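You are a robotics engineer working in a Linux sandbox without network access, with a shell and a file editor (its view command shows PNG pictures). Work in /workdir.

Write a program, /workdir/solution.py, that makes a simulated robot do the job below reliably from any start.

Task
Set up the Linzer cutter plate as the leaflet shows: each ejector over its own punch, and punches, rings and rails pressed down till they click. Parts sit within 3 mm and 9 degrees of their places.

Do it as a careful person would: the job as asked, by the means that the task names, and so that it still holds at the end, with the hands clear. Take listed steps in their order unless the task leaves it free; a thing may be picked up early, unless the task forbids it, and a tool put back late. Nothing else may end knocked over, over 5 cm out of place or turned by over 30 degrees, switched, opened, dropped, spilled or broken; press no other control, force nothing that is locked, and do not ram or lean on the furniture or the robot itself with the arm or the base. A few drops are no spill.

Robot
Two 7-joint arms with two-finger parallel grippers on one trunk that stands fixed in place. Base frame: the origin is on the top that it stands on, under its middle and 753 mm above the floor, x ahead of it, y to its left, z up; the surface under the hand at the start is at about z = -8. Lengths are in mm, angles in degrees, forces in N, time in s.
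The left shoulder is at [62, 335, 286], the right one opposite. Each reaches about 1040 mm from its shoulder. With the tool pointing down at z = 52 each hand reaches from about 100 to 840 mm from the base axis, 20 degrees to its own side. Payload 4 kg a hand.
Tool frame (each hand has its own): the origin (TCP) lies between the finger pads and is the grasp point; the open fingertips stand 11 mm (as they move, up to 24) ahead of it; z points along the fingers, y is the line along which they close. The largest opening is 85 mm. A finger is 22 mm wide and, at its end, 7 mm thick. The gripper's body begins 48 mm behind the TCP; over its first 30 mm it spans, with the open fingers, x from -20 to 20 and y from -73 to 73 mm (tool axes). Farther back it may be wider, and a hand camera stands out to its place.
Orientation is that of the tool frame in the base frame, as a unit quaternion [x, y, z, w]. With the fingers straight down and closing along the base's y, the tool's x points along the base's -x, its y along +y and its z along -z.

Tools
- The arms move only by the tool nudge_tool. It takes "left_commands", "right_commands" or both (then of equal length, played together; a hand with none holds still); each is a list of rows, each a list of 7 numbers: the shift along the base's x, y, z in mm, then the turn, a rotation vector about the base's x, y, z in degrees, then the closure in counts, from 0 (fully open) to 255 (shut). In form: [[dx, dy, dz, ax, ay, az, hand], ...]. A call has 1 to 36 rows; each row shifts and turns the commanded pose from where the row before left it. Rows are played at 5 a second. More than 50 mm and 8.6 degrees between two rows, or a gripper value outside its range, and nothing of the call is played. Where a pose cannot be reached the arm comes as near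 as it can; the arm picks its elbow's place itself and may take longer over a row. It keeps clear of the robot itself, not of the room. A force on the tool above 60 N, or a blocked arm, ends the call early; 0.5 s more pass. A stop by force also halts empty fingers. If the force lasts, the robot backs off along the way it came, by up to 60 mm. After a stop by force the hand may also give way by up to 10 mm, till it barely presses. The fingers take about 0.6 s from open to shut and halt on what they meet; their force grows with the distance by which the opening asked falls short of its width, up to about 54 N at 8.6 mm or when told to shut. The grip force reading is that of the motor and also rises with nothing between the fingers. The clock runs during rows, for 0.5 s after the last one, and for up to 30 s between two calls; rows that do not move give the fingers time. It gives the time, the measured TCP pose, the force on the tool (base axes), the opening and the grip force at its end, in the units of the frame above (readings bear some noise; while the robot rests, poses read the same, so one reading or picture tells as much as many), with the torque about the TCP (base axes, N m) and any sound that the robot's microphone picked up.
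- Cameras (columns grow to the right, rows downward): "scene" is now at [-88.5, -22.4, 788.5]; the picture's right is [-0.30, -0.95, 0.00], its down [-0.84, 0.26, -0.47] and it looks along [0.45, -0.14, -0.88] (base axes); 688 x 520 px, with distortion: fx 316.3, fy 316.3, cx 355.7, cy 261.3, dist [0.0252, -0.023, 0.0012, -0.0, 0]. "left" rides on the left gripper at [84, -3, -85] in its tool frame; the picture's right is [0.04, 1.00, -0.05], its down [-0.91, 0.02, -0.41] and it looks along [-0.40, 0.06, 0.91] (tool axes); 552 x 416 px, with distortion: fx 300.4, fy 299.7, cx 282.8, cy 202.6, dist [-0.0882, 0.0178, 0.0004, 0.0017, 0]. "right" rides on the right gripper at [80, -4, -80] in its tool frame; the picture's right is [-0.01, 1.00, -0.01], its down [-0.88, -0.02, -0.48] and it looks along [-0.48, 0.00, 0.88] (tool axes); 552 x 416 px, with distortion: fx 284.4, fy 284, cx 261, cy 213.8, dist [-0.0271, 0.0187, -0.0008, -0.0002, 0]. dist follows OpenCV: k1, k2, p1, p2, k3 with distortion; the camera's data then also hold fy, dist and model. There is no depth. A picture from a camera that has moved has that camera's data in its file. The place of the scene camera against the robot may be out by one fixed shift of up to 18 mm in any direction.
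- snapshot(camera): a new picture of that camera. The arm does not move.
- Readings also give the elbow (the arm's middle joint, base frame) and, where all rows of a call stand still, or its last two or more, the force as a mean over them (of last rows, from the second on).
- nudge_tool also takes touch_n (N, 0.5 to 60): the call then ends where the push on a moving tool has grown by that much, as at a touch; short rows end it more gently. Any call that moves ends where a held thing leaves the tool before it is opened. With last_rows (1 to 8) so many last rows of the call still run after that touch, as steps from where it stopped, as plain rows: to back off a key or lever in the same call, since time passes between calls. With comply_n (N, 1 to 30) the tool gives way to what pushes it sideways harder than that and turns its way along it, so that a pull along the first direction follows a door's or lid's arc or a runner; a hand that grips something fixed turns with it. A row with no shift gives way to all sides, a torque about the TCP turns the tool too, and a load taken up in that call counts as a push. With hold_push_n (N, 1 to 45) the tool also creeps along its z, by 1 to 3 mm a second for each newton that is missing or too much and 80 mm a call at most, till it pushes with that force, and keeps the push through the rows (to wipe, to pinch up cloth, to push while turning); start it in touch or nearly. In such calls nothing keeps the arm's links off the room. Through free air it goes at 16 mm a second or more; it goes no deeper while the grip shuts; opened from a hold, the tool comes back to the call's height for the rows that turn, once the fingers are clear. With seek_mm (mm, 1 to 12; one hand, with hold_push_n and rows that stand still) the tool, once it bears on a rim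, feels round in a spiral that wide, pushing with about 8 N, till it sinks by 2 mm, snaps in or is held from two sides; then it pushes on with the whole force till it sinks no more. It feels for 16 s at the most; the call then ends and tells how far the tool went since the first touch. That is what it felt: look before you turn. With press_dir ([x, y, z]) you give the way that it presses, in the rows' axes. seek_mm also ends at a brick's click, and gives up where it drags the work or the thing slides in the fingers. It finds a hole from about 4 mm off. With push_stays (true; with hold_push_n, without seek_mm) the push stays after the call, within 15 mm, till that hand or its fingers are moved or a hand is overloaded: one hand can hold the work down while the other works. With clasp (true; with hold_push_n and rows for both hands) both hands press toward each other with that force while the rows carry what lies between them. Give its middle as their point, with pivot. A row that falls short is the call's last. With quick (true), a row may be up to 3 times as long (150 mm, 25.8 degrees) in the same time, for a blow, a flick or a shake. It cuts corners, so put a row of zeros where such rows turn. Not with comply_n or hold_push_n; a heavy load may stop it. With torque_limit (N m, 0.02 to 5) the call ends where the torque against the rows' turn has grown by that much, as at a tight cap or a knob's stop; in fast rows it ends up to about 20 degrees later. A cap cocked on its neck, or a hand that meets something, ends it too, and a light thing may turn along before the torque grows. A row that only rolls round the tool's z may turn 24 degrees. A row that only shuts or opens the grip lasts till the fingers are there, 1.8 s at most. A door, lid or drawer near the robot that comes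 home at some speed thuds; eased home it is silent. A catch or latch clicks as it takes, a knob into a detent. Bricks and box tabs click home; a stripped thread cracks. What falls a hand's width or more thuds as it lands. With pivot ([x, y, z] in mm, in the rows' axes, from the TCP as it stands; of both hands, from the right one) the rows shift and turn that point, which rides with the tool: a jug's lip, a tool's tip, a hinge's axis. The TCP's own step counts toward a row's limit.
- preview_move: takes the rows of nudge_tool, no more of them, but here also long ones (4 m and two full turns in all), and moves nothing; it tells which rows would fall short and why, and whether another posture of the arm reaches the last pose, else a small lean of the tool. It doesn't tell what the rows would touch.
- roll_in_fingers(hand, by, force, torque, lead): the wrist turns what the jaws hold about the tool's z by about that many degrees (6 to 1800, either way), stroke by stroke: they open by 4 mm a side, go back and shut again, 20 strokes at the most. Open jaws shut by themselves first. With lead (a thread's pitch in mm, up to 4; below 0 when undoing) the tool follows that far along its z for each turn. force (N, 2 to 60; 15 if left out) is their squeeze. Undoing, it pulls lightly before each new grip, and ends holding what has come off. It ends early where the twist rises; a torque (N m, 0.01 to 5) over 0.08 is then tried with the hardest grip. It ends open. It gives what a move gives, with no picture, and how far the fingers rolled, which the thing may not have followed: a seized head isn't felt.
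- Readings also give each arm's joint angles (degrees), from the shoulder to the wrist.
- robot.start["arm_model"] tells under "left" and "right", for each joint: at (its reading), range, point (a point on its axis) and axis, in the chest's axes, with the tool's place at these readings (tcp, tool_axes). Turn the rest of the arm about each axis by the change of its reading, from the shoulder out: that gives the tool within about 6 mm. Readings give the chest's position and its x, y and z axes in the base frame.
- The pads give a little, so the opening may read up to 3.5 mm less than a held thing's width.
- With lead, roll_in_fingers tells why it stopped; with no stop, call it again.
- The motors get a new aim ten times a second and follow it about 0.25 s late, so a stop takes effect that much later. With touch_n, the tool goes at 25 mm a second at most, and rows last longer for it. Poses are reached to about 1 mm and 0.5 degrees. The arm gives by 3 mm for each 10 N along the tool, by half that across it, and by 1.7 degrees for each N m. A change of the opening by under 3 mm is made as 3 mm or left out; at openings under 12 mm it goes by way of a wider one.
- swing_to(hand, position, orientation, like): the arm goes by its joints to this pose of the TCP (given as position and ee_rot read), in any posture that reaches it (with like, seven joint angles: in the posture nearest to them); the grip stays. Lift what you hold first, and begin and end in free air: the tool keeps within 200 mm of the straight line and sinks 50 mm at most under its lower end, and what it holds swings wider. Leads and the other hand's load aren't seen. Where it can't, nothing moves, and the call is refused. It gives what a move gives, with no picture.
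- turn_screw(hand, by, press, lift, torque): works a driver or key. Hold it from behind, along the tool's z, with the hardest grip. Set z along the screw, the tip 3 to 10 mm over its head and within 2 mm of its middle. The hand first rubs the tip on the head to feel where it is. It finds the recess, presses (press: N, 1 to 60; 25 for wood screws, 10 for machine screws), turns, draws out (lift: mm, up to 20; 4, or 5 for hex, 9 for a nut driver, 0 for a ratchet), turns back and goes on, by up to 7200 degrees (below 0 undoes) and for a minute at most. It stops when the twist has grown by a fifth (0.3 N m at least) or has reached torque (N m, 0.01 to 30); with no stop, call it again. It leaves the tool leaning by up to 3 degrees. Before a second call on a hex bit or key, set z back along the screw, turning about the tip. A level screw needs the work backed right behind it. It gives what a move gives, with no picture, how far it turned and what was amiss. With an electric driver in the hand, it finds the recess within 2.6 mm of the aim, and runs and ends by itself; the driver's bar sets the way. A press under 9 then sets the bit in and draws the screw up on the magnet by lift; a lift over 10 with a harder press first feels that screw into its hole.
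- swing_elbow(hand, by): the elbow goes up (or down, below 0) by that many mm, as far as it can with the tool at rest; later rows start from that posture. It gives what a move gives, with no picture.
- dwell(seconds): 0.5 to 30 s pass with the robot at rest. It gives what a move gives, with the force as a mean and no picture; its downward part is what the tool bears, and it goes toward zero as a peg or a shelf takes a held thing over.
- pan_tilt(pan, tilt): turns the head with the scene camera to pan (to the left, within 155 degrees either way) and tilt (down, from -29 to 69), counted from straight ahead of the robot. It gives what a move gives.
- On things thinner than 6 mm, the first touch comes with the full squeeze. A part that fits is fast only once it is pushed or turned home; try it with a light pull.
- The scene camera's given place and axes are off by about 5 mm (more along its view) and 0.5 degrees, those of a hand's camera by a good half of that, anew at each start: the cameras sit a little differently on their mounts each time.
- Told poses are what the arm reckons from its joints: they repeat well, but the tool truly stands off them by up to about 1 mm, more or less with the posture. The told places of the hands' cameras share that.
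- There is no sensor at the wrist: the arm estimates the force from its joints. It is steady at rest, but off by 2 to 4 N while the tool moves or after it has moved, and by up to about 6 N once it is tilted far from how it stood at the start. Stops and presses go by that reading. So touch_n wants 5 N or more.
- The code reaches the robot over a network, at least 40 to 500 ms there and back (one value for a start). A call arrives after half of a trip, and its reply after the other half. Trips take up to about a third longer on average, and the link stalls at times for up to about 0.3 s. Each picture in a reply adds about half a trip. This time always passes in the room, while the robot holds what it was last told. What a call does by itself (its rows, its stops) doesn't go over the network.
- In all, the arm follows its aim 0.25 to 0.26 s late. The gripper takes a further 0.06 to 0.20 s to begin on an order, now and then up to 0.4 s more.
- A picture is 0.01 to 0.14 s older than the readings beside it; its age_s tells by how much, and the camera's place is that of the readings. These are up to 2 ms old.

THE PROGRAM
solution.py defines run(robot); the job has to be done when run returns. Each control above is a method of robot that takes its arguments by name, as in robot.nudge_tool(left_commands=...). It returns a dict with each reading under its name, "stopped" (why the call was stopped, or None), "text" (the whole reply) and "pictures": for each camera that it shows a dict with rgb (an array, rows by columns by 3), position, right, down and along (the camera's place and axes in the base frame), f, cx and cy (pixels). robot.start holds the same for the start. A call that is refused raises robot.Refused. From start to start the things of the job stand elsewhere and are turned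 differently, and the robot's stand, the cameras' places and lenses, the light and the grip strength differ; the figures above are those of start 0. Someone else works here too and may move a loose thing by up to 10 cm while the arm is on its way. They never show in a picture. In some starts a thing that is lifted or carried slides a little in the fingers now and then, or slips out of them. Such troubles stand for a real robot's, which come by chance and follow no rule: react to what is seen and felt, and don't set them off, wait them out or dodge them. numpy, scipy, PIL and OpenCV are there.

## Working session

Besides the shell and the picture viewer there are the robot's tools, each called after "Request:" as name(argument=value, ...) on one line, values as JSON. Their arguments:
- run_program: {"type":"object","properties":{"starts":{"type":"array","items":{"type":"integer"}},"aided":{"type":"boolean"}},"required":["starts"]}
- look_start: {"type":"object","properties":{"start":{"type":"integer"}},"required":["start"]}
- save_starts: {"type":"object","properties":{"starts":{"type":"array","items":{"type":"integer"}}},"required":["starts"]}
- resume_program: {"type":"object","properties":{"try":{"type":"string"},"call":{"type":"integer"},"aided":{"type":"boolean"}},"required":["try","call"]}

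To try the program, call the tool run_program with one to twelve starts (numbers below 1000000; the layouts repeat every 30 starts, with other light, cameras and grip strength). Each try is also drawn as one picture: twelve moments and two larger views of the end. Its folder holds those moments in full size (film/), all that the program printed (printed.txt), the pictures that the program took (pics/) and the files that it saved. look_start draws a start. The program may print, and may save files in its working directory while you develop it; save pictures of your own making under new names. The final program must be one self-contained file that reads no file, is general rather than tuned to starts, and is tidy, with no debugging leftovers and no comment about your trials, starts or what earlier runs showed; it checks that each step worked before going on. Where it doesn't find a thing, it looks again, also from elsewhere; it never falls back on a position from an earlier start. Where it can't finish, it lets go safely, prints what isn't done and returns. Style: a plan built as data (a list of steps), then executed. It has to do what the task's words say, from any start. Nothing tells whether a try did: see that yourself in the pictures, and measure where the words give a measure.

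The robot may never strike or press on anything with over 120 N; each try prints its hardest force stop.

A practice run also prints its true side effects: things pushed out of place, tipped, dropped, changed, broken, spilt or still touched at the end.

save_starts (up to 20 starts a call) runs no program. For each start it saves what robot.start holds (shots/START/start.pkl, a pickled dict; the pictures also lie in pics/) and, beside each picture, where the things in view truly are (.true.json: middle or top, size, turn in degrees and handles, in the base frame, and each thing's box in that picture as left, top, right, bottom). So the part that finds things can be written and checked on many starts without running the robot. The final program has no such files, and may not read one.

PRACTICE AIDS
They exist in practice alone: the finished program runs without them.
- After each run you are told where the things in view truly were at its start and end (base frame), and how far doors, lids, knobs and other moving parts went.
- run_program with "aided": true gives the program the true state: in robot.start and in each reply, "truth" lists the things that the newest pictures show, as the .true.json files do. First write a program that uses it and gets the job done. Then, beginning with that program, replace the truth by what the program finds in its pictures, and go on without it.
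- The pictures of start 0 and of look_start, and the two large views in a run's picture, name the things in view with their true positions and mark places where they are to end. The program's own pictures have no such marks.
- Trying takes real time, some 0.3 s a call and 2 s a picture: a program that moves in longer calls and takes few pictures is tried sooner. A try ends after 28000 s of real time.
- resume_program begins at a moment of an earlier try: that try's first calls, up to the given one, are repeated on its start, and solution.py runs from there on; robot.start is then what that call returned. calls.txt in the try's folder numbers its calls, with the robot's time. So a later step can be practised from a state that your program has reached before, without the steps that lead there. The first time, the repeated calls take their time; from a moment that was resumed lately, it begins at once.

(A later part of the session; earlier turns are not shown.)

```bash
cd /workdir && cat src/k_fit.py src/m_run.py src/y_dev.py build.py ed.py dev.py cfg.json
```

```text
# --------------------------------------------------------------------------- handling

class Fitter(Planner):
    """Takes the parts and fits them to the plate."""

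    def approach(self, part, seat, shunned):
        """Looks closely at the part and brings an open hand to stand off it. Gives the grip."""
        try:
            grip = self.choose_grip(part, seat, shunned=shunned)
            arm, bearing = grip.arm, heading(grip.tool[:3, 0])
        except Trouble:
            arm, bearing = self.nearest_arm(part.middle), 0.0
        _LOG["tag"] = "inspect"  # DEV
        views = self.inspect(arm, part, bearing)
        if not views:
            raise Lost(f"the {part.name} is not where it was")
        grip = self.choose_grip(part, seat, arm, shunned)
        hold = inverse(grip.tool) @ part.pose
        self.travel(grip.arm, grip.tool @ pose(-STANDOFF * Z))
        _LOG["tag"] = "standoff"  # DEV
        view = grip.arm.look().without(self.things([part, *self.boards]), [self.plate])
        if grip.arm is arm:
            at = fit(part.shape, [*views, view], part.pose, (2, 2, 2, 3, 3, 4), (3, 2, 1.5))
        else:
            at = fit(part.shape, [view], part.pose, (2, 2, 0.5, 0.5, 0.5, 1), (6, 4, 2, 1.5))
        match = Match(part.shape, [view], at)
        log("standoff", round(match.share, 2), round(match.length), match.middle - part.middle, match.middle)  # DEV
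        keep(what="standoff", name=part.name, pose=at, count=1)  # DEV
        if match.share < 0.33 or norm(match.middle - part.middle) > 4:
            raise Lost(f"the {part.name} has moved")
        part.pose = at
        return grip._replace(tool=at @ inverse(hold))

    def take(self, part, grip):
        arm = grip.arm
        arm.set_gap(grip.opening)
        arm.settle(grip.tool @ pose(-30 * Z), 0.6)
        arm.move(arm.aim @ pose(30 * Z), stride=5, touch_n=12)
        if arm.miss(grip.tool)[0] > 3.5:
            raise Trouble(f"the fingers met something on their way to the {part.name}")
        self.close_on(arm, part, grip.width)
        arm.shift(25 * Z, stride=8)

    def close_on(self, arm, part, width):
        arm.set_gap(0)
        log("closed", part.name, arm.gap, "expected", round(width, 1), "F", arm.reading("force"), arm.reading("finger_force"))  # DEV
        if not 0.5 * min(width, 24) < arm.gap < width + 4:
            raise Trouble(f"the fingers did not close on the {part.name}")
        hold = inverse(arm.tool) @ part.pose
        sides = apply(hold, part.shape.corners)[:, 1]
        arm.held, arm.hold = part, shifted(hold, -Y * (sides.min() + sides.max()) / 2)

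    def check_hold(self, arm):
        """Measures how the part sits between the fingers. Gives the picture, with the part ruled out."""
        _LOG["tag"] = "hold"  # DEV
        part, view = arm.held, arm.look()
        if arm.gap < 9:
            raise Lost(f"the {part.name} slipped out")

        def match(start, spreads, reaches):
            def place(values):
                return view.tool @ varied(part.shape, start, values)
            return Match(part.shape, [view], place(adjust(lambda v: [(part.shape, view, place(v))], spreads, reaches)))

        best = match(arm.hold, (0.6, 0.4, 0.4, 1, 2, 2), (5, 3, 2, 1.5))
        pad = Z * (fingertip(arm.gap) - PAD_DEPTH)
        slid = [shifted(turned(arm.hold, turn(Y * tip), pad), [x, 0, z])
                for x, z, tip in grid((-4, 0, 4), (0, 4, 8), (-16, -8, 0, 8, 16))]
        if part.kind == "punch":
            slid += [arm.hold @ pose(rotation=turn(Z * roll)) for roll in range(-60, 61, 12)]
        other = strongest(match(start, (2, 0.6, 2, 2, 6, 5), (6, 4, 2, 1.5)) for start in slid)
        for m in best, other: log("hold", part.name, round(m.share, 2), round(m.evidence), apply(inverse(view.tool), m.middle) - apply(arm.hold, part.shape.middle), turn_vector((inverse(view.tool) @ m.pose)[:3, :3] @ arm.hold[:3, :3].T), "gap", arm.gap)  # DEV
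        if other.share > best.share + 0.08:
            best = other
        keep(what="hold", name=part.name, pose=best.pose, prior=arm.hold, count=1)  # DEV
        arm.hold = inverse(view.tool) @ best.pose
        return view.without([best])

    def let_go(self, arm, spare=10.0, back=40.0):
        part = arm.held
        part.pose, arm.held = arm.tool @ arm.hold, None
        arm.set_gap(min(85.0, arm.gap + spare + 1))
        arm.move(arm.aim @ pose(-back * Z), stride=10)

    def put_down(self, arm, goal):
        part = arm.held
        self.travel(arm, shifted(goal, 22 * Z) @ inverse(arm.hold))
        self.check_hold(arm)
        at = arm.tool @ arm.hold
        at = turned(at, turn_onto(at[:3, 2], goal[:3, 2]), apply(at, part.shape.middle))
        level, lowest = (apply(p, part.shape.corners)[:, 2].min() for p in (goal, at))
        tool = shifted(at, Z * (level - lowest)) @ inverse(arm.hold)
        arm.move(shifted(tool, 7 * Z), stride=10)
        arm.shift(-7.7 * Z, stride=2, touch_n=7)
        self.let_go(arm, 12)

    def hand_over(self, giver):
        """Passes a rail that is held by its top and underside to the other hand, which takes it by its sides."""
        taker, rail = self.other(giver), giver.held
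        station = inverse(giver.hold)[0, 3]
        station = 0.0 if abs(station) > 62 else station - 68 * np.sign(station)
        best = np.inf, None, None
        for x, y, swing, end, top, sign in grid((330, 400), (0, -120, 120), (0, -30, 30), *[(1, -1)] * 3):
            frame = turn(Z * swing)
            ahead = frame @ unit([0, -giver.outward, -1])
            along = frame @ X * end
            giving = pose(rotation=np.transpose([along, np.cross(ahead, along), ahead]))
            giving = shifted(giving, [x, y, self.floor + 110] - apply(giving @ giver.hold, rail.shape.middle))
            grip = pose(rail.shape.middle + station * X, np.transpose([-sign * top * X, sign * Y, -top * Z]))
            grip = grip @ pose(Z * (GRIP_INSET["rail"] - rail.shape.middle[2] - fingertip(18) + PAD_DEPTH))
            taking = giving @ giver.hold @ grip
            if taking[2, 2] < 0 and min(self.hand_clearance(giver, giving),
                                        self.hand_clearance(taker, taking @ pose(-STANDOFF * Z))) > 25:
                cost = sum(self.best_posture(arm, tool, arm.posture)[1] for arm, tool in ((giver, giving), (taker, taking)))
                best = min(best, (cost + abs(y - rail.middle[1]) / 300, giving, grip), key=lambda entry: entry[0])
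        cost, giving, grip = best
        log("handover", round(cost, 1), giving[:3, 3])  # DEV
        if giving is None:
            raise Trouble("the hands have no place to meet")
        self.travel(giver, giving)
        self.check_hold(giver)
        rail.pose = giver.tool @ giver.hold
        taker.set_gap(50)
        self.travel(taker, rail.pose @ grip @ pose(-130 * Z), alone=False)
        taker.move(rail.pose @ grip @ pose(-30 * Z), stride=20)
        taker.move(rail.pose @ grip, stride=5, touch_n=12)
        if taker.miss(rail.pose @ grip)[0] > 3.5:
            raise Trouble("the second hand did not get to the rail")
        self.close_on(taker, rail, 18 * self.scale)
        if taker.hold[2, 2] > 0:
            taker.hold = taker.hold @ rail.flip
        self.let_go(giver, 22, 110)

    def check_plate(self, view):
        """Refines the plate's pose from a close picture."""
        view = view.without(self.things([self.plate, *self.boards]))
        at = fit(self.plate.shape, [view], self.plate.pose, (2, 2, 0.7, 0.01, 0.01, 0.7), (6, 4, 2, 1.5))
        match = Match(self.plate.shape, [view], at)
        log("plate", round(match.share, 2), round(match.length), match.middle - self.plate.middle, turn_vector(at[:3, :3] @ self.plate.pose[:3, :3].T)[2].round(2))  # DEV
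        keep(what="plate", name="plate", pose=at, count=1)  # DEV
        if match.share < 0.45:
            raise Trouble("the plate has moved")
        self.move_plate(at)

    def move_plate(self, at):
        for part in self.parts:
            if part.seated:
                part.pose = at @ inverse(self.plate.pose) @ part.pose
        self.plate.pose = at

    def insert(self, arm, seat):
        """Lowers the held part into its seat (a pose on the plate) and presses it home."""
        part = arm.held
        self.travel(arm, shifted(self.plate.pose @ seat, Z * (part.entry + 14)) @ inverse(arm.hold))
        self.check_plate(self.check_hold(arm))
        home = self.plate.pose @ seat @ inverse(arm.hold)
        arm.settle(shifted(home, Z * (part.entry + 2.5)))
        arm.clicked = False
        def state(what): log(what, "off", arm.tool[:3, 3] - home[:3, 3], turn_vector(arm.tool[:3, :3] @ home[:3, :3].T), "F", arm.reading("force"), "gap", arm.gap, "click", arm.clicked)  # DEV
        state("above")  # DEV
        arm.shift(-Z * (part.entry + 2.5), stride=2, touch_n=7)
        state("lowered")  # DEV
        force = 8 if part.kind == "ejector" else 45
        if arm.tool[2, 3] > home[2, 3] + 2.0:
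            arm.push_down(force, 1, seek_mm=2.5)
            state("sought")  # DEV
        if part.kind != "ejector" and not arm.clicked:
            arm.push_down(force, 2)
            state("pressed")  # DEV
        self.let_go(arm, 8, 45)

    def check_seated(self, arm, part, seat):
        arm.set_gap(85)
        _LOG["tag"] = "verify"  # DEV
        view = arm.look()
        self.check_plate(view)
        view = view.without(self.things([part, self.plate, *self.boards]))
        match = Match(part.shape, [view], fit(part.shape, [view], self.plate.pose @ seat, (1, 1, 3, 2, 2, 5), (6, 4, 2, 1.5)))
        error = inverse(self.plate.pose @ seat) @ match.pose
        log("seated?", part.name, round(match.share, 2), error[:3, 3], turn_vector(error[:3, :3]), "click", arm.clicked)  # DEV
        keep(what="verify", name=part.name, pose=match.pose, count=1)  # DEV
        part.pose, part.seated = match.pose, True

    def advance(self, part, seat, shunned):
        """Takes the part once, and brings it a stage nearer to its seat."""
        grip = self.approach(part, seat, shunned)
        arm, goal = grip.arm, grip.goal
        shunned.append(grip.tool)
        self.take(part, grip)
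        if grip.purpose == "hand over":
            self.hand_over(arm)
            arm = self.other(arm)
            goal = self.best_goal(arm, part, arm.hold, arm.gap + 10, self.seats(part, seat), arm.posture)[1]
        if grip.purpose in ("seat", "hand over"):
            seat = inverse(self.plate.pose) @ goal
            self.insert(arm, seat)
            self.check_seated(arm, part, seat)
        else:
            self.put_down(arm, goal)
            arm.set_gap(85)
        shunned.clear()

    def free_hands(self):
        """After a mishap: puts down what is still held, opens the hands and lifts them."""
        for arm in self.arms:
            part = arm.held
            if part and (arm.gap < 9 or self.other(arm).held is part):
                part.pose, arm.held = arm.tool @ arm.hold, None
            elif part:
                arm.shift(Z * max(0.0, self.floor + 90 - arm.aim[2, 3]), stride=8)
                part.pose = arm.tool @ arm.hold
                places = self.free_places(arm, part, part.pose[:3, :3], np.eye(4))
                goal = self.best_goal(arm, part, arm.hold, arm.gap + 12, places, arm.posture)[1]
                if goal is None:
                    raise Trouble(f"there is no room to put the {part.name} down")
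                self.put_down(arm, goal)
            arm.shift(Z * max(0.0, self.floor + 100 - arm.aim[2, 3]), stride=10)
            arm.set_gap(85)

    def easiest(self, name, seat):
        """Of the loose parts of this name, the one that is easiest to take."""
        def cost(part):
            try:
                return np.inf if part.pose is None else self.choose_grip(part, seat).cost + 10 * part.mishaps
            except Trouble:
                return 1000.0

        loose = [part for part in self.parts if part.name == name and not part.seated]
        return min(loose, key=cost) if len(loose) > 1 else loose[0]

    def fit_part(self, name, seat):
        """Fits a part of this name into the seat. Tells whether it did."""
        part, shunned, lost = self.easiest(name, seat), [], False
        for _ in range(10):
            if part.seated:
                break
            try:
                if lost or part.pose is None:
                    self.search_again(part, None if part.pose is None else part.middle)
                    lost = False
                self.advance(part, seat, shunned)
            except Trouble as trouble:
                log("TROUBLE", trouble)  # DEV
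                print(f"Trying again: {trouble}.")
                part.mishaps += 1
                lost = isinstance(trouble, Lost) or any(arm.held and arm.gap < 9 for arm in self.arms)
                self.free_hands()
        return part.seated


# --------------------------------------------------------------------------- the job

Step = namedtuple("Step", "part place seat")


def make_plan(pockets, scale):
    """The leaflet's steps in their order: which part goes into which seat, given as a pose on the plate."""
    bosses = list(zip(pockets, (-PITCH, 0, PITCH)))
    steps = ([(f"{name} punch", "in its pocket", (x, 0, DECK)) for name, x in bosses]
             + [(f"{name} ejector", "over its punch", (x, 0, DECK + BOSS)) for name, x in bosses]
             + [("ring", f"round the {name}", (x, 0, DECK)) for name, x in bosses]
             + [("rail", "on the far pins", (0, PIN_Y, DECK)), ("rail", "on the near pins", (0, -PIN_Y, DECK))])
    return [Step(part, place, pose(scale * np.array(seat))) for part, place, seat in steps]


def run(robot):
    robot = dev_wrap(robot)  # DEV
    fitter = dev_resume(robot)  # DEV
    if fitter: return dev_run(fitter)  # DEV
    fitter = Fitter(robot)
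    return dev_run(fitter)  # DEV
import pickle as _pickle, time as _time  # DEV
_LOG = dict(views=[], notes=[], t0=_time.time(), tag='', calls=0)  # DEV
np.set_printoptions(precision=2, suppress=True, linewidth=200, legacy='1.25')  # DEV
_LOGFILE = None if 'OFFLINE' in globals() else open('log.txt', 'w')  # DEV
def log(*a): print(f"[{_time.time() - _LOG['t0']:.0f} v{len(_LOG['views'])}]", *a, file=_LOGFILE, flush=True)  # DEV
def keep_view(arm, picture): _LOG['views'].append(dict(hand=arm.side, tag=_LOG['tag'], pic=picture, tool=arm.tool, gap=arm.gap, truth=arm.readings.get('truth'), clock=arm.readings['clock']))  # DEV
def keep(**k): _LOG['notes'].append(dict(n=len(_LOG['views']), **k))  # DEV
def dump(**k): _pickle.dump({**_LOG, **k}, open('log.pkl', 'wb'))  # DEV
def note_reply(arm, r, rows, options):  # DEV
    extra = [l for l in r['text'].split('\n') if not l.startswith(('left_', 'right_', 'chest', 'head', 'clock', 'left joints', 'right joints'))]  # DEV
    if extra or options or rows is None: log('  reply', arm.side, 'swing' if rows is None else len(rows), options, r['clock'], arm.tool[:3, 3], 'F', arm.reading('force'), 'gap', arm.gap, extra)  # DEV
import os as _os, json as _json  # DEV
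_CFG = _json.load(open('/workdir/cfg.json')) if 'CFG' not in globals() and _os.path.exists('/workdir/cfg.json') else globals().get('CFG', {})  # DEV
class dev_wrap:  # DEV
    def __init__(s, r): s.r, s.start, s.Refused = r, r.start, r.Refused  # DEV
    def __getattr__(s, n):  # DEV
        def f(**k): _LOG['calls'] += 1; assert _time.time() - _LOG['t0'] < 2700; return getattr(s.r, n)(**k)  # DEV
        return f  # DEV
class _P(_pickle.Pickler):  # DEV
    def persistent_id(s, o): return 'robot' if isinstance(o, dev_wrap) else o.__name__ if isinstance(o, type) and globals().get(o.__name__) is o and o.__module__ == __name__ else None  # DEV
def dev_load(f, robot):  # DEV
    u = _pickle.Unpickler(open(f, 'rb')); u.persistent_load = lambda i: robot if i == 'robot' else globals()[i]; return u.load()  # DEV
def dev_state(w):  # DEV
    import copyreg  # DEV
    for k in ('pictures', 'arm_model'): w.arms[0].readings.pop(k, None)  # DEV
    _P(open(f"state{_LOG['calls']:04d}.pkl", 'wb')).dump(w)  # DEV
def dev_resume(robot):  # DEV
    if robot.start['clock'] > 1: _LOG['calls'] = int(_CFG['state'][-8:-4]); w = dev_load(_CFG['state'], robot); w.arms[0].readings.update(robot.start); w.__dict__.setdefault('parked', {}); return w  # DEV
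def dev_run(w):  # DEV
    try:  # DEV
        if not w.parts: w.survey(); w.done = 0  # DEV
        for step in make_plan(w.pockets, w.scale)[w.done:_CFG.get('until', 99)]:  # DEV
            dev_state(w); log('=====', step.part, step.place, 'call', _LOG['calls'])  # DEV
            if w.done not in _CFG.get('skip', []) and not w.fit_part(step.part, step.seat): print('NOT DONE', step.part); break  # DEV
            w.done += 1  # DEV
    except Exception:  # DEV
        import traceback; print(traceback.format_exc()[-700:]); log(traceback.format_exc())  # DEV
    dev_state(w); dump(start=w.robot.start, mounts=[a.mount for a in w.arms], scale=w.scale)  # DEV
import glob,sys,re
s=''.join(open(f).read() for f in sorted(glob.glob('/workdir/src/*.py')))
args=sys.argv[1:]
if 'final' in args:
    s=''.join(l for l in s.splitlines(True) if not l.rstrip().endswith('# DEV'))
for a in args:
    if a.endswith('.py'): s+=open(a).read()
compile(s,'solution.py','exec')
open('/workdir/solution.py','w').write(s.rstrip()+'\n'); print(len(s.splitlines()),'lines')
def sub(f,a,b):
    f='/workdir/src/'+f; s=open(f).read(); assert s.count(a)==1,(f,s.count(a),a); open(f,'w').write(s.replace(a,b))
def between(f,a,b,new):
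    f='/workdir/src/'+f; s=open(f).read(); i=s.index(a); j=s.index(b,i) if b else len(s); open(f,'w').write(s[:i]+new+s[j:])
import os
os.environ['OMP_NUM_THREADS']=os.environ['OPENBLAS_NUM_THREADS']='1'
OFFLINE=1
import pickle,glob,sys,time
for _f in sorted(glob.glob('/workdir/src/*.py')): exec(compile(open(_f).read(),_f,'exec'))
from mont import mont
np.set_printoptions(precision=2,suppress=True,linewidth=170)
def draw(view,items,centre=None,half=60,scale=4):
    im=view.rgb[:,:,::-1].copy(); im[view.free==0]=im[view.free==0]//2+np.uint8([40,0,0])
    o=np.zeros(2)
    if centre is not None:
        o=view.project(np.array(centre,float)).round()-half
        im=cv2.warpAffine(im,np.c_[np.eye(2),-o],(2*half,2*half))
    im=cv2.resize(im,None,fx=scale,fy=scale,interpolation=cv2.INTER_CUBIC)
    for k,(sh,at) in enumerate(items):
        i,px,n,l=view.edges(sh,at)
        for p in ((px-o+.5)*scale-.5).round().astype(int):
            if abs(p).max()<1e4: cv2.circle(im,(int(p[0]),int(p[1])),1 if scale>2 else 0,[(0,255,0),(255,0,255),(0,255,255),(255,255,0)][k%4],-1)
    return im
def qpose(p,q): return pose(p,Rotation.from_quat(q).as_matrix())
import json
class R: pass
def load(run,cls=None):
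    L=pickle.load(open(glob.glob(f'/workdir/runs/{run}/log.pkl')[-1],'rb')); r=R(); r.start=L['start']; w=globals().get('Fitter',Planner)(r)
    A={a.side:a for a in w.arms}
    vs=[View(v['pic'],A[v['hand']].mount,v['tool'],v['gap']) for v in L['views']]
    for v,d in zip(vs,L['views']): v.hand=d['hand']; v.tag=d['tag']
    return w,vs,L
def truth(s):
    out={}
    for f in glob.glob(f'/workdir/shots/{s}/pics/*.true.json'):
        for t in json.load(open(f))['things']: out[(t['name'],tuple(t['centre']))]=t
    return list(out.values())
def state(f):
    r=R(); w=dev_load(sorted(glob.glob('/workdir/runs/'+f))[-1],r); return w
{"state":"/workdir/runs/009_start1/state0074.pkl"}
```

```bash
cd /workdir && ls runs runs/011_start1 | head -60; grep -n "=====" runs/011_start1/log.txt; awk '/===== ring round the/{p=1} p' runs/011_start1/log.txt | cut -c1-330 | head -150
```

```text
runs:
003_start4
004_start22
005_start1
005_start8
006_start2
006_start29
006_start5
006_start8
007_start11
007_start13
007_start18
007_start20
007_start29
007_start8
008_start1
009_start1
010_start1
011_start1

runs/011_start1:
calls.txt
film
film.png
log.pkl
log.txt
pics
printed.txt
solution.py
state0074.pkl
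state0135.pkl
state0194.pkl
state0224.pkl
state0252.pkl
state0280.pkl
state0314.pkl
state0348.pkl
state0386.pkl
state0433.pkl
state0642.pkl
1:[0 v0] ===== heart punch in its pocket call 74
44:[112 v9] ===== diamond punch in its pocket call 135
84:[208 v18] ===== star ejector over its punch call 194
104:[255 v23] ===== heart ejector over its punch call 224
123:[301 v28] ===== diamond ejector over its punch call 252
142:[341 v33] ===== ring round the star call 280
170:[411 v38] ===== ring round the heart call 314
197:[481 v43] ===== ring round the diamond call 348
225:[564 v48] ===== rail on the far pins call 386
260:[683 v54] ===== rail on the near pins call 433
[341 v33] ===== ring round the star call 280
[341 v33] grip ring tilt 1 seat left cost 1.5 w 49.4 open 63.4 z [ 0.02  0.01 -1.  ] x [-0.97 -0.24 -0.02] goal [357.  55.  13.]
[342 v33] grip ring tilt 0 seat right cost 1.1 w 49.4 open 63.4 z [-0. -0. -1.] x [ 0.05 -1.    0.  ] goal [357.  55.  13.]
[342 v33] grip ring tilt 20 seat left cost 7.8 w 49.4 open 63.4 z [-0.18 -0.05 -0.98] x [ 0.98  0.07 -0.18] goal [357.  55.  13.]
[343 v33] grip ring tilt 0 seat right cost 1.1 w 49.4 open 63.4 z [-0. -0. -1.] x [ 0.05 -1.    0.  ] goal [357.  55.  13.]
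[347 v33] travel left [320.87 438.54 213.25] 19 [-10.   2.   0. 125.  15.  52. -89.] [17. -1. 18.  1. -1. -0.  1.]
[350 v33] travel right [ 305.54 -221.52   98.98] 16 [ 23.  24.   0. 125.  -0.  42.  -0.] [ -8.   1. -11.  -1.   6.   1.  -7.]
[355 v34] travel right [ 325.2  -212.42   98.98] 24 [-11.  21. -43. 141.  54.  19. 124.] [-4.  2. -6.  0.  6.  3. -7.]
[356 v35] inspect ring right {'ring': (0.68, 1.92)} moved [-0.32  0.49  0.05] [0.72, 0.65]
[356 v35] grip ring tilt 1 seat right cost 1.5 w 49.4 open 63.4 z [-0.   -0.01 -1.  ] x [ 0.46  0.89 -0.01] goal [357.  55.  13.]
[359 v35] travel right [ 315.29 -215.71   93.21] 19 [ 24.  19.   0. 134.   1.  27.  37.] [-16.   2. -20.  -1.  14.   2. -15.]
[360 v36] standoff 0.68 480 [ 0.03 -0.07  0.05] [ 315.08 -216.54   26.94]
[366 v36]   reply right 7 {'touch_n': 12} 557.9 [ 315.  -217.2   48. ] F [-0.9  0.  -0.4] gap 63.1 []
[368 v36] closed ring 49.0 expected 49.4 F [-1.  0.  0.] 77.3
[374 v36] travel right [356.29  54.95  83.12] 9 [ 52.  39.  -0.  96.   0.  45. -38.] [-4.  0. -6. -0.  5.  0. -4.]
[376 v37] hold ring 0.88 283 [-0.66  0.33  0.05] [ 0.2   0.27 -0.12] gap 49.0
[376 v37] hold ring 0.88 284 [-0.8   0.33  0.22] [ 0.2   0.18 -0.19] gap 49.0
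[376 v37] plate 0.83 885 [0.76 0.42 0.88] 0.08
[380 v37] above off [ 0.03 -0.05 22.18] [ 0.26  0.04 -0.04] F [-0.6  0.2 -0.8] gap 49.0 click False
[384 v37]   reply right 12 {'touch_n': 7} 572.3 [357.1  55.5  50.8] F [-1.9 -2.3  2.9] gap 49.0 []
[384 v37] lowered off [-0.47 -0.45  0.88] [-0.05 -0.23 -0.04] F [-1.9 -2.3  2.9] gap 49.0 click False
[393 v37]   reply right 10 {'hold_push_n': 45, 'press_dir': [0, 0, -1]} 575.1 [356.7  55.2  49.8] F [-10.7 -14.5  44.6] gap 49.0 ['heard: snap']
[397 v37]    ease [-0.2 -0.1  0. ] [-6.  -7.2 18.5]
[401 v37]    ease [-0.2 -0.1  0. ] [-4.4 -5.3 10.2]
[404 v37]    ease [-0.2 -0.1  0. ] [-3.3 -3.7  4.2]
[404 v37] pressed off [-1.07 -0.85 -0.12] [-0.18 -0.13  0.08] F [-3.3 -3.7  4.2] gap 49.0 click True
[411 v38] plate 0.84 1061 [-0.16 -0.15 -0.57] 0.04
[411 v38] seated? ring 0.86 [-0.72 -0.94 -0.49] [ 0.32 -0.29 -0.38] click True
[411 v38] ===== ring round the heart call 314
[411 v38] grip ring tilt 1 seat left cost 1.4 w 49.4 open 63.4 z [ 0.02  0.01 -1.  ] x [-0.97 -0.24 -0.02] goal [358. -19.  14.]
[411 v38] grip ring tilt 20 seat left cost 7.2 w 49.4 open 63.4 z [-0.18 -0.05 -0.98] x [-0.98 -0.07  0.18] goal [358. -19.  14.]
[411 v38] grip ring tilt 1 seat left cost 1.4 w 49.4 open 63.4 z [ 0.02  0.01 -1.  ] x [-0.97 -0.24 -0.02] goal [358. -19.  14.]
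[415 v38] travel right [ 337.17 -493.88  207.53] 19 [-14.   6.   0. 124.  25.  48. -93.] [36.  0. 39.  1. -5. -2.  7.]
[419 v38] travel left [ 176.91 -110.     99.17] 21 [ 72.  45.   0.  83.  -5.  70. -13.] [-16.   4. -28.  -1.  19.   1. -17.]
[424 v39] travel left [ 186.8  -156.73   99.17] 25 [ 61.  35. -26. 110.  49.  30. 113.] [-18.  12. -32.  -1.  24.  21. -18.]
[425 v40] inspect ring left {'ring': (0.72, 2.21)} moved [-0.09  0.66  0.57] [0.74, 0.69]
[425 v40] grip ring tilt 1 seat left cost 1.7 w 49.4 open 63.4 z [-0.01  0.01 -1.  ] x [-0.96  0.28  0.01] goal [358. -19.  14.]
[428 v40] travel left [ 182.18 -133.69   80.7 ] 9 [ 75.  39.  -0.  97.  -0.  46. 121.] [-30.  14. -54.  -2.  48.  15. -40.]
[429 v41] standoff 0.74 596 [ 0.02  0.02 -0.04] [ 181.79 -132.68   14.34]
[433 v41]   reply left 7 {'touch_n': 12} 613.6 [ 181.2 -133.3   36.2] F [-0.4  0.2 -0.1] gap 63.8 []
[435 v41] closed ring 49.0 expected 49.4 F [-0.5  0.8  0.2] 78.3
[442 v41] travel left [357.3  -19.49  83.64] 10 [ 49.  36.  -0. 102.  -0.  42.  86.] [-26.   8. -43.  -2.  38.   9. -33.]
[443 v42] hold ring 0.86 313 [0.05 0.69 0.39] [ 0.07 -0.93 -0.61] gap 49.0
[443 v42] hold ring 0.86 317 [-0.09  0.7   0.55] [ 0.08 -1.03 -0.66] gap 49.0
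[443 v42] plate 0.86 1251 [-1.06  0.06 -0.17] 0.05
[450 v42] above off [ 0.28 -0.44 22.17] [ 0.04 -0.26  0.05] F [-1.   0.1 -0.2] gap 49.0 click False
[454 v42]   reply left 12 {'touch_n': 7} 630.5 [356.6 -19.9  49.9] F [-0.5 -0.4  1.3] gap 49.0 []
[454 v42] lowered off [-0.42 -0.24  0.17] [ 0.14 -0.22  0.05] F [-0.5 -0.4  1.3] gap 49.0 click False
[464 v42]   reply left 10 {'hold_push_n': 45, 'press_dir': [0, 0, -1]} 633.3 [356.4 -20.   49.4] F [-8.5 11.4 46.3] gap 49.0 []
[469 v42]    ease [-0.2 -0.2 -0.3] [-3.   5.2 17.6]
[472 v42]    ease [-0.1 -0.1 -0.3] [-2.1  1.   6.1]
[476 v42]    ease [ 0.1 -0.1 -0.2] [-1.  -0.2  1.3]
[476 v42] pressed off [-0.52 -0.44 -0.53] [ 0.1  -0.11 -0.06] F [-1.  -0.2  1.3] gap 49.0 click False
[481 v43] plate 0.86 1246 [ 0.31 -0.17  0.  ] -0.05
[481 v43] seated? ring 0.77 [-0.04 -0.62 -0.97] [ 0.26  0.69 -0.83] click False
[481 v43] ===== ring round the diamond call 348
[481 v43] grip ring tilt 20 seat left cost 7.1 w 49.4 open 63.4 z [-0.18 -0.05 -0.98] x [-0.98 -0.07  0.18] goal [357. -94.  13.]
[484 v43] travel left [ 200.99 -209.84  106.66] 13 [74. 58.  0. 52. -2. 88. -7.] [ -8.   2. -23.  -1.  17.   1. -10.]
[486 v44] preview left hand would fall short: row 6, 7, 8, 9, 10, 11, 12, 13, 14, 15, 20, 21, 22, 23, 24, 25, 26, 27 (row 6: the arm would meet the other arm; short by 9.0 mm and 8.0 degrees; another posture of the arm
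[493 v44]   reply left swing {} 659.5 [ 225.4 -271.   227.8] F [-0.3  0.2 -0.4] gap 84.7 []
[496 v45] inspect ring left {'ring': (0.71, 2.18)} moved [-0.41  0.91  0.92] [0.74, 0.69]
[496 v45] grip ring tilt 19 seat left cost 7.2 w 49.4 open 63.4 z [-0.18 -0.06 -0.98] x [-0.98 -0.08  0.19] goal [357. -94.  13.]
[497 v45] preview left hand would fall short: row 4 (row 4: the arm would meet the other arm; short by 11.0 mm and 0.0 degrees; another posture of the arm reaches the last pose)
[498 v45]   reply left 4 {} 664.2 [ 225.7 -271.1  265.1] F [ 0.   0.2 -0.3] gap 84.7 ['left hand out of reach, approached as far as the arm can: row 4 (row 4: the arm would meet the other arm; short by 11.0 mm and 0.0 degrees)']
[500 v45]   reply left swing {} 667.3 [ 209.2 -229.5  276.6] F [-0.1 -0.7  0.2] gap 84.7 []
[502 v46] standoff 0.72 614 [-0.07  0.18 -0.26] [ 201.26 -232.62   21.97]
[506 v46]   reply left 6 {'touch_n': 12} 676.4 [ 201.  -232.    41.7] F [-0.7  0.7  0. ] gap 63.8 []
[508 v46] closed ring 49.0 expected 49.4 F [-0.9  0.8  0.2] 78.4
[517 v46] travel left [361.35 -89.45  81.22] 11 [ 37.  46.   0.  92. -38.  54. 124.] [-0. -0. -0.  0.  0. -0. -0.]
[518 v47] hold ring 0.91 359 [ 0.01 -0.07  0.07] [-0.71  0.66 -0.55] gap 49.0
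[518 v47] hold ring 0.91 359 [-0.   -0.08  0.08] [-0.77  0.66 -0.51] gap 49.0
[518 v47] plate 0.91 689 [-0.4  -0.09 -0.13] -0.01
[524 v47] above off [ 0.23 -0.08 21.71] [-0.2  -0.05  0.2 ] F [ 0.  -0.5  0.7] gap 49.0 click False
[528 v47]   reply left 12 {'touch_n': 7} 694.8 [360.6 -89.6  48. ] F [-0.1 -0.6  3.5] gap 49.0 []
[528 v47] lowered off [ 0.03 -0.18  0.91] [-0.21 -0.02  0.24] F [-0.1 -0.6  3.5] gap 49.0 click False
[539 v47]   reply left 10 {'hold_push_n': 45, 'press_dir': [0, 0, -1]} 697.6 [361.1 -90.3  47.5] F [-8.6  9.8 45.8] gap 49.0 []
[545 v47]    ease [-0.1 -0.3  0. ] [-0.9  4.  20.3]
[550 v47]    ease [-0.2 -0.2  0.2] [-1.3  1.8 10.6]
[555 v47]    ease [-0.4 -0.2  0.3] [-0.4  0.3  5.2]
[558 v47]    ease [-0.5  0.   0.4] [-0.1  0.1  3.3]
[558 v47] pressed off [ 0.03 -0.88  0.81] [-0.29  0.03 -0.02] F [-0.1  0.1  3.3] gap 49.0 click False
[564 v48] plate 0.91 910 [ 0.24 -0.24 -0.09] 0.06
[564 v48] seated? ring 0.98 [-0.28  0.33 -0.81] [-0.15  0.33 -0.55] click False
[564 v48] ===== rail on the far pins call 386
[564 v48] grip rail tilt 89 hand over right cost 1.0 w 28.6 open 42.6 z [ 0.02 -0.01 -1.  ] x [0.24 0.97 0.  ] goal None
[564 v48] grip rail tilt 95 hand over right cost 2.5 w 28.6 open 42.6 z [-0.07  0.03 -1.  ] x [0.28 0.96 0.01] goal None
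[564 v48] grip rail tilt 89 hand over right cost 1.0 w 28.6 open 42.6 z [ 0.02 -0.01 -1.  ] x [0.24 0.97 0.  ] goal None
[569 v48] travel left [320.87 438.37 213.25] 30 [-10.   2.   0. 125.  15.  52. -89.] [ 78.  24. 104.   2. -35.   2.  47.]
[574 v48] travel right [ 420.71 -275.4   128.08] 33 [-17.  25. -35. 119.  25.  40. 132.] [ 5. -1.  6. -0. -4. -1.  4.]
[580 v49] travel right [ 409.64 -272.03  128.08] 24 [  8.  23.   0. 116.  -2.  45. -20.] [13.  1. 17.  0. -9.  1. 10.]
[581 v50] inspect rail right {'rail': (0.76, 2.88)} moved [-0.46  0.2   0.19] [0.78, 0.74]
[581 v50] grip rail tilt 90 hand over right cost 0.5 w 28.6 open 42.6 z [-0.  0. -1.] x [-0.23 -0.97  0.  ] goal None
[584 v50] travel right [ 430.79 -207.44   82.41] 13 [  18.   30.   -0.  115.   -0.   35. -122.] [ 27.   4.  38.   1. -32.   6.  31.]
[585 v51] standoff 0.64 582 [ 0.02 -0.02  0.07] [ 415.03 -273.61   21.33]
[591 v51]   reply right 7 {'touch_n': 12} 742.2 [ 431.4 -207.6   37.6] F [-0.7  1.   0.5] gap 42.6 []
[593 v51] closed rail 29.3 expected 28.6 F [-0.5  0.9  0.1] 79.0
[596 v51] handover 2.6 [464.95 -95.89 122.3 ]
[603 v51] travel right [464.95 -95.89 122.3 ] 10 [   5.   47.    0.   91.  -43.   71. -130.] [ 18.   3.  29.   0. -15.  14.  11.]
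[604 v52] hold rail 0.77 177 [ 0.01  0.21 -0.3 ] [ 0.03 -1.56 -0.25] gap 29.3
[604 v52] hold rail 0.9 240 [-0.42  0.27 -1.54] [ 0.36  0.3  -0.01] gap 29.3
[616 v52] travel left [347.87 -25.46 216.35] 27 [  42.   10.   -0.  138.   45.  -18. -122.] [-44.   7. -53.  -1. -55.   4.  58.]
[622 v52]   reply left 7 {'touch_n': 12} 762.6 [ 393.5 -106.   124.4] F [0.6 0.6 0.2] gap 50.2 []
[624 v52] closed rail 18.2 expected 18.1 F [0.8 1.8 0.1] 78.9
[635 v52] travel right [ 337.17 -494.33  207.53] 15 [-14.   6.   0. 124.  25.  48. -93.] [42.  1. 47.  2. -7. -3.  8.]
[640 v52] travel left [415.18 -19.72  77.5 ] 13 [  44.   40.   -0.   94.    0.   45. -135.] [ 16.   1.  25.   1. -23.   2.  19.]
[641 v53] hold rail 0.83 326 [-0.32  0.    0.02] [0.14 0.41 0.04] gap 17.9
[641 v53] hold rail 0.85 340 [-2.42 -0.35  1.41] [1.12 1.39 0.13] gap 17.9
[641 v53] plate 0.91 93 [ 0.6  -0.   -0.07] -0.06
[648 v53] above off [ 0.37 -0.09 16.13] [ 0.23 -0.16  0.15] F [-1.   1.1 -1.6] gap 17.9 click False
[654 v53]   reply left 9 {'touch_n': 7} 785.9 [415.4 -19.1  50.8] F [-1.7  1.4  2.7] gap 17.9 []
[654 v53] lowered off [-0.33  0.21  1.43] [0.31 0.25 0.14] F [-1.7  1.4  2.7] gap 17.9 click False
[664 v53]   reply left 10 {'hold_push_n': 45, 'press_dir': [0, 0, -1]} 788.8 [415.3 -19.   49.7] F [-12.6  11.   45.7] gap 17.9 ['heard: snap']
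[669 v53]    ease [-0.1  0.2  0. ] [-6.   5.1 18.2]
[673 v53]    ease [-0.1  0.2  0. ] [-3.6  2.9  8.5]
[676 v53]    ease [-0.1  0.2  0. ] [-2.6  2.   4.5]
[676 v53] pressed off [-0.53  0.51  0.33] [ 0.47  0.25 -0.02] F [-2.6  2.   4.5] gap 17.9 click True
[683 v54] plate 0.94 150 [ 0.07 -0.92  0.04] 0.11
[683 v54] seated? rail 0.72 [-0.67 -0.76  6.45] [-1.29  2.71 -0.23] click True
[683 v54] ===== rail on the near pins call 433
[683 v54] grip rail tilt 95 hand over right cost 2.5 w 28.6 open 42.6 z [-0.07  0.03 -1.  ] x [0.28 0.96 0.01] goal None
[686 v54] travel left [320.87 437.45 213.25] 16 [-10.   2.   0. 125.  15.  52. -90.] [41. -1. 43.  1. -1. -1.  2.]
[689 v54] travel right [ 271.58 -350.02  127.63] 11 [ -7.   9.   0. 139.  -1.  36.  -9.] [22.  0. 24.  1. -6.  0.  8.]
[694 v55] travel right [ 282.47 -353.94  127.63] 24 [-62.  15. -65. 141.  29.  32. 137.] [ 46.  -8.  54.   1. -24.  -4.  26.]
[695 v56] inspect rail right {'rail': (0.73, 2.67)} moved [0.44 0.03 0.74] [0.75, 0.71]
[695 v56] grip rail tilt 90 hand over right cost 2.2 w 28.6 open 42.6 z [ 0.01 -0.   -1.  ] x [ 0.28  0.96 -0.  ] goal None
[699 v56] travel right [ 296.22 -286.52   82.47] 12 [ 10.  18.  -0. 142.   1.  20.  63.] [ 8.  0.  9. -0. -9.  0. 10.]
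[700 v57] standoff 0.78 538 [-0.01 -0.12  0.07] [ 277.45 -352.07   21.44]
[704 v57]   reply right 7 {'touch_n': 12} 824.8 [ 296.5 -286.6   37.4] F [-0.5 -0.1 -0.4] gap 42.6 []
[707 v57] closed rail 29.3 expected 28.6 F [ 0.1  0.  -0.2] 78.8
[710 v57] handover 2.8 [394.79 -95.74 121.66]
[716 v57] travel right [394.79 -95.74 121.66] 9 [  6.  41.   0. 106. -46.  64.  57.] [-2.  0. -3. -0.  1. -1. -1.]
[717 v58] hold rail 0.66 104 [-0.12  0.18 -0.01] [0.37 0.16 0.34] gap 29.3
[717 v58] hold rail 0.68 113 [-0.16  0.43  0.04] [0.69 0.14 0.19] gap 29.3
[728 v58] travel left [277.39 -26.76 217.47] 19 [ -3.  15. -69. 142. -48. -19. -38.] [  72.  -10.   83.    2. -115.   33.  113.]
[739 v58]   reply left swing {} 848.4 [277.4 -27.3 217.2] F [ 0.6  0.8 -1.6] gap 49.0 []
[746 v58]   reply left 7 {'touch_n': 12} 853.8 [ 323.  -105.7  124.8] F [ 0.3  1.1 -0.4] gap 49.0 []
[750 v58] closed rail 17.9 expected 18.1 F [ 0.4  0.8 -0.4] 78.9
[762 v58] travel right [ 337.17 -495.25  207.53] 20 [-14.   6.   0. 124.  25.  48. -92.] [48.  1. 53.  2. -8. -3. 10.]
[768 v58] travel left [298.47 -20.62  78.01] 17 [ 56.  33.  -0. 109.   1.  37.  34.] [-4.  0. -6. -0.  5.  0. -5.]
[769 v59] hold rail 0.79 296 [-0.29  0.4   0.16] [ 0.81 -0.34 -0.07] gap 17.9
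[769 v59] hold rail 0.8 303 [-0.43  0.36  0.87] [ 0.83  0.3  -0.04] gap 17.9
[769 v59] plate 0.0 0 [0. 0. 0.] 0.0
[769 v59] TROUBLE the plate has moved
[776 v59] travel left [350.34 279.19  70.29] 10 [ 10.  24.  -0. 133.   0.  23.  80.] [-5.  0. -6.  0.  6. -0. -6.]
[776 v60] hold rail 0.69 230 [-0.02 -0.27 -0.04] [-0.13 -0.31 -0.14] gap 17.9
[776 v60] hold rail 0.7 237 [-0.23 -0.39  0.34] [-0.04  0.65  0.06] gap 17.9
[780 v60]   reply left 4 {'touch_n': 7} 881.5 [350.6 278.5  48.6] F [-0.6 -0.1  0.5] gap 17.9 ["stopped in row 4 (left hand): the force on the tool changed by as much as was asked; the commanded pose now lies on the row's line, as far along as the tool got"]
[786 v60] grip rail tilt 1 seat left cost 2.2 w 18.1 open 32.1 z [ 0.01  0.01 -1.  ] x [ 0.01 -1.   -0.01] goal [299. -21.  13.]
[788 v60] travel left [331.69 288.97 144.71] 13 [  7.  17.   0. 122.  -2.  51.  -6.] [10. -1. 13.  1. -4. -1.  5.]
[793 v61] travel left [369.5  268.56 144.71] 24 [-31.  17. -53. 132.  33.  33. 132.] [ 21.  -5.  27.   0. -17.  -3.  18.]
```

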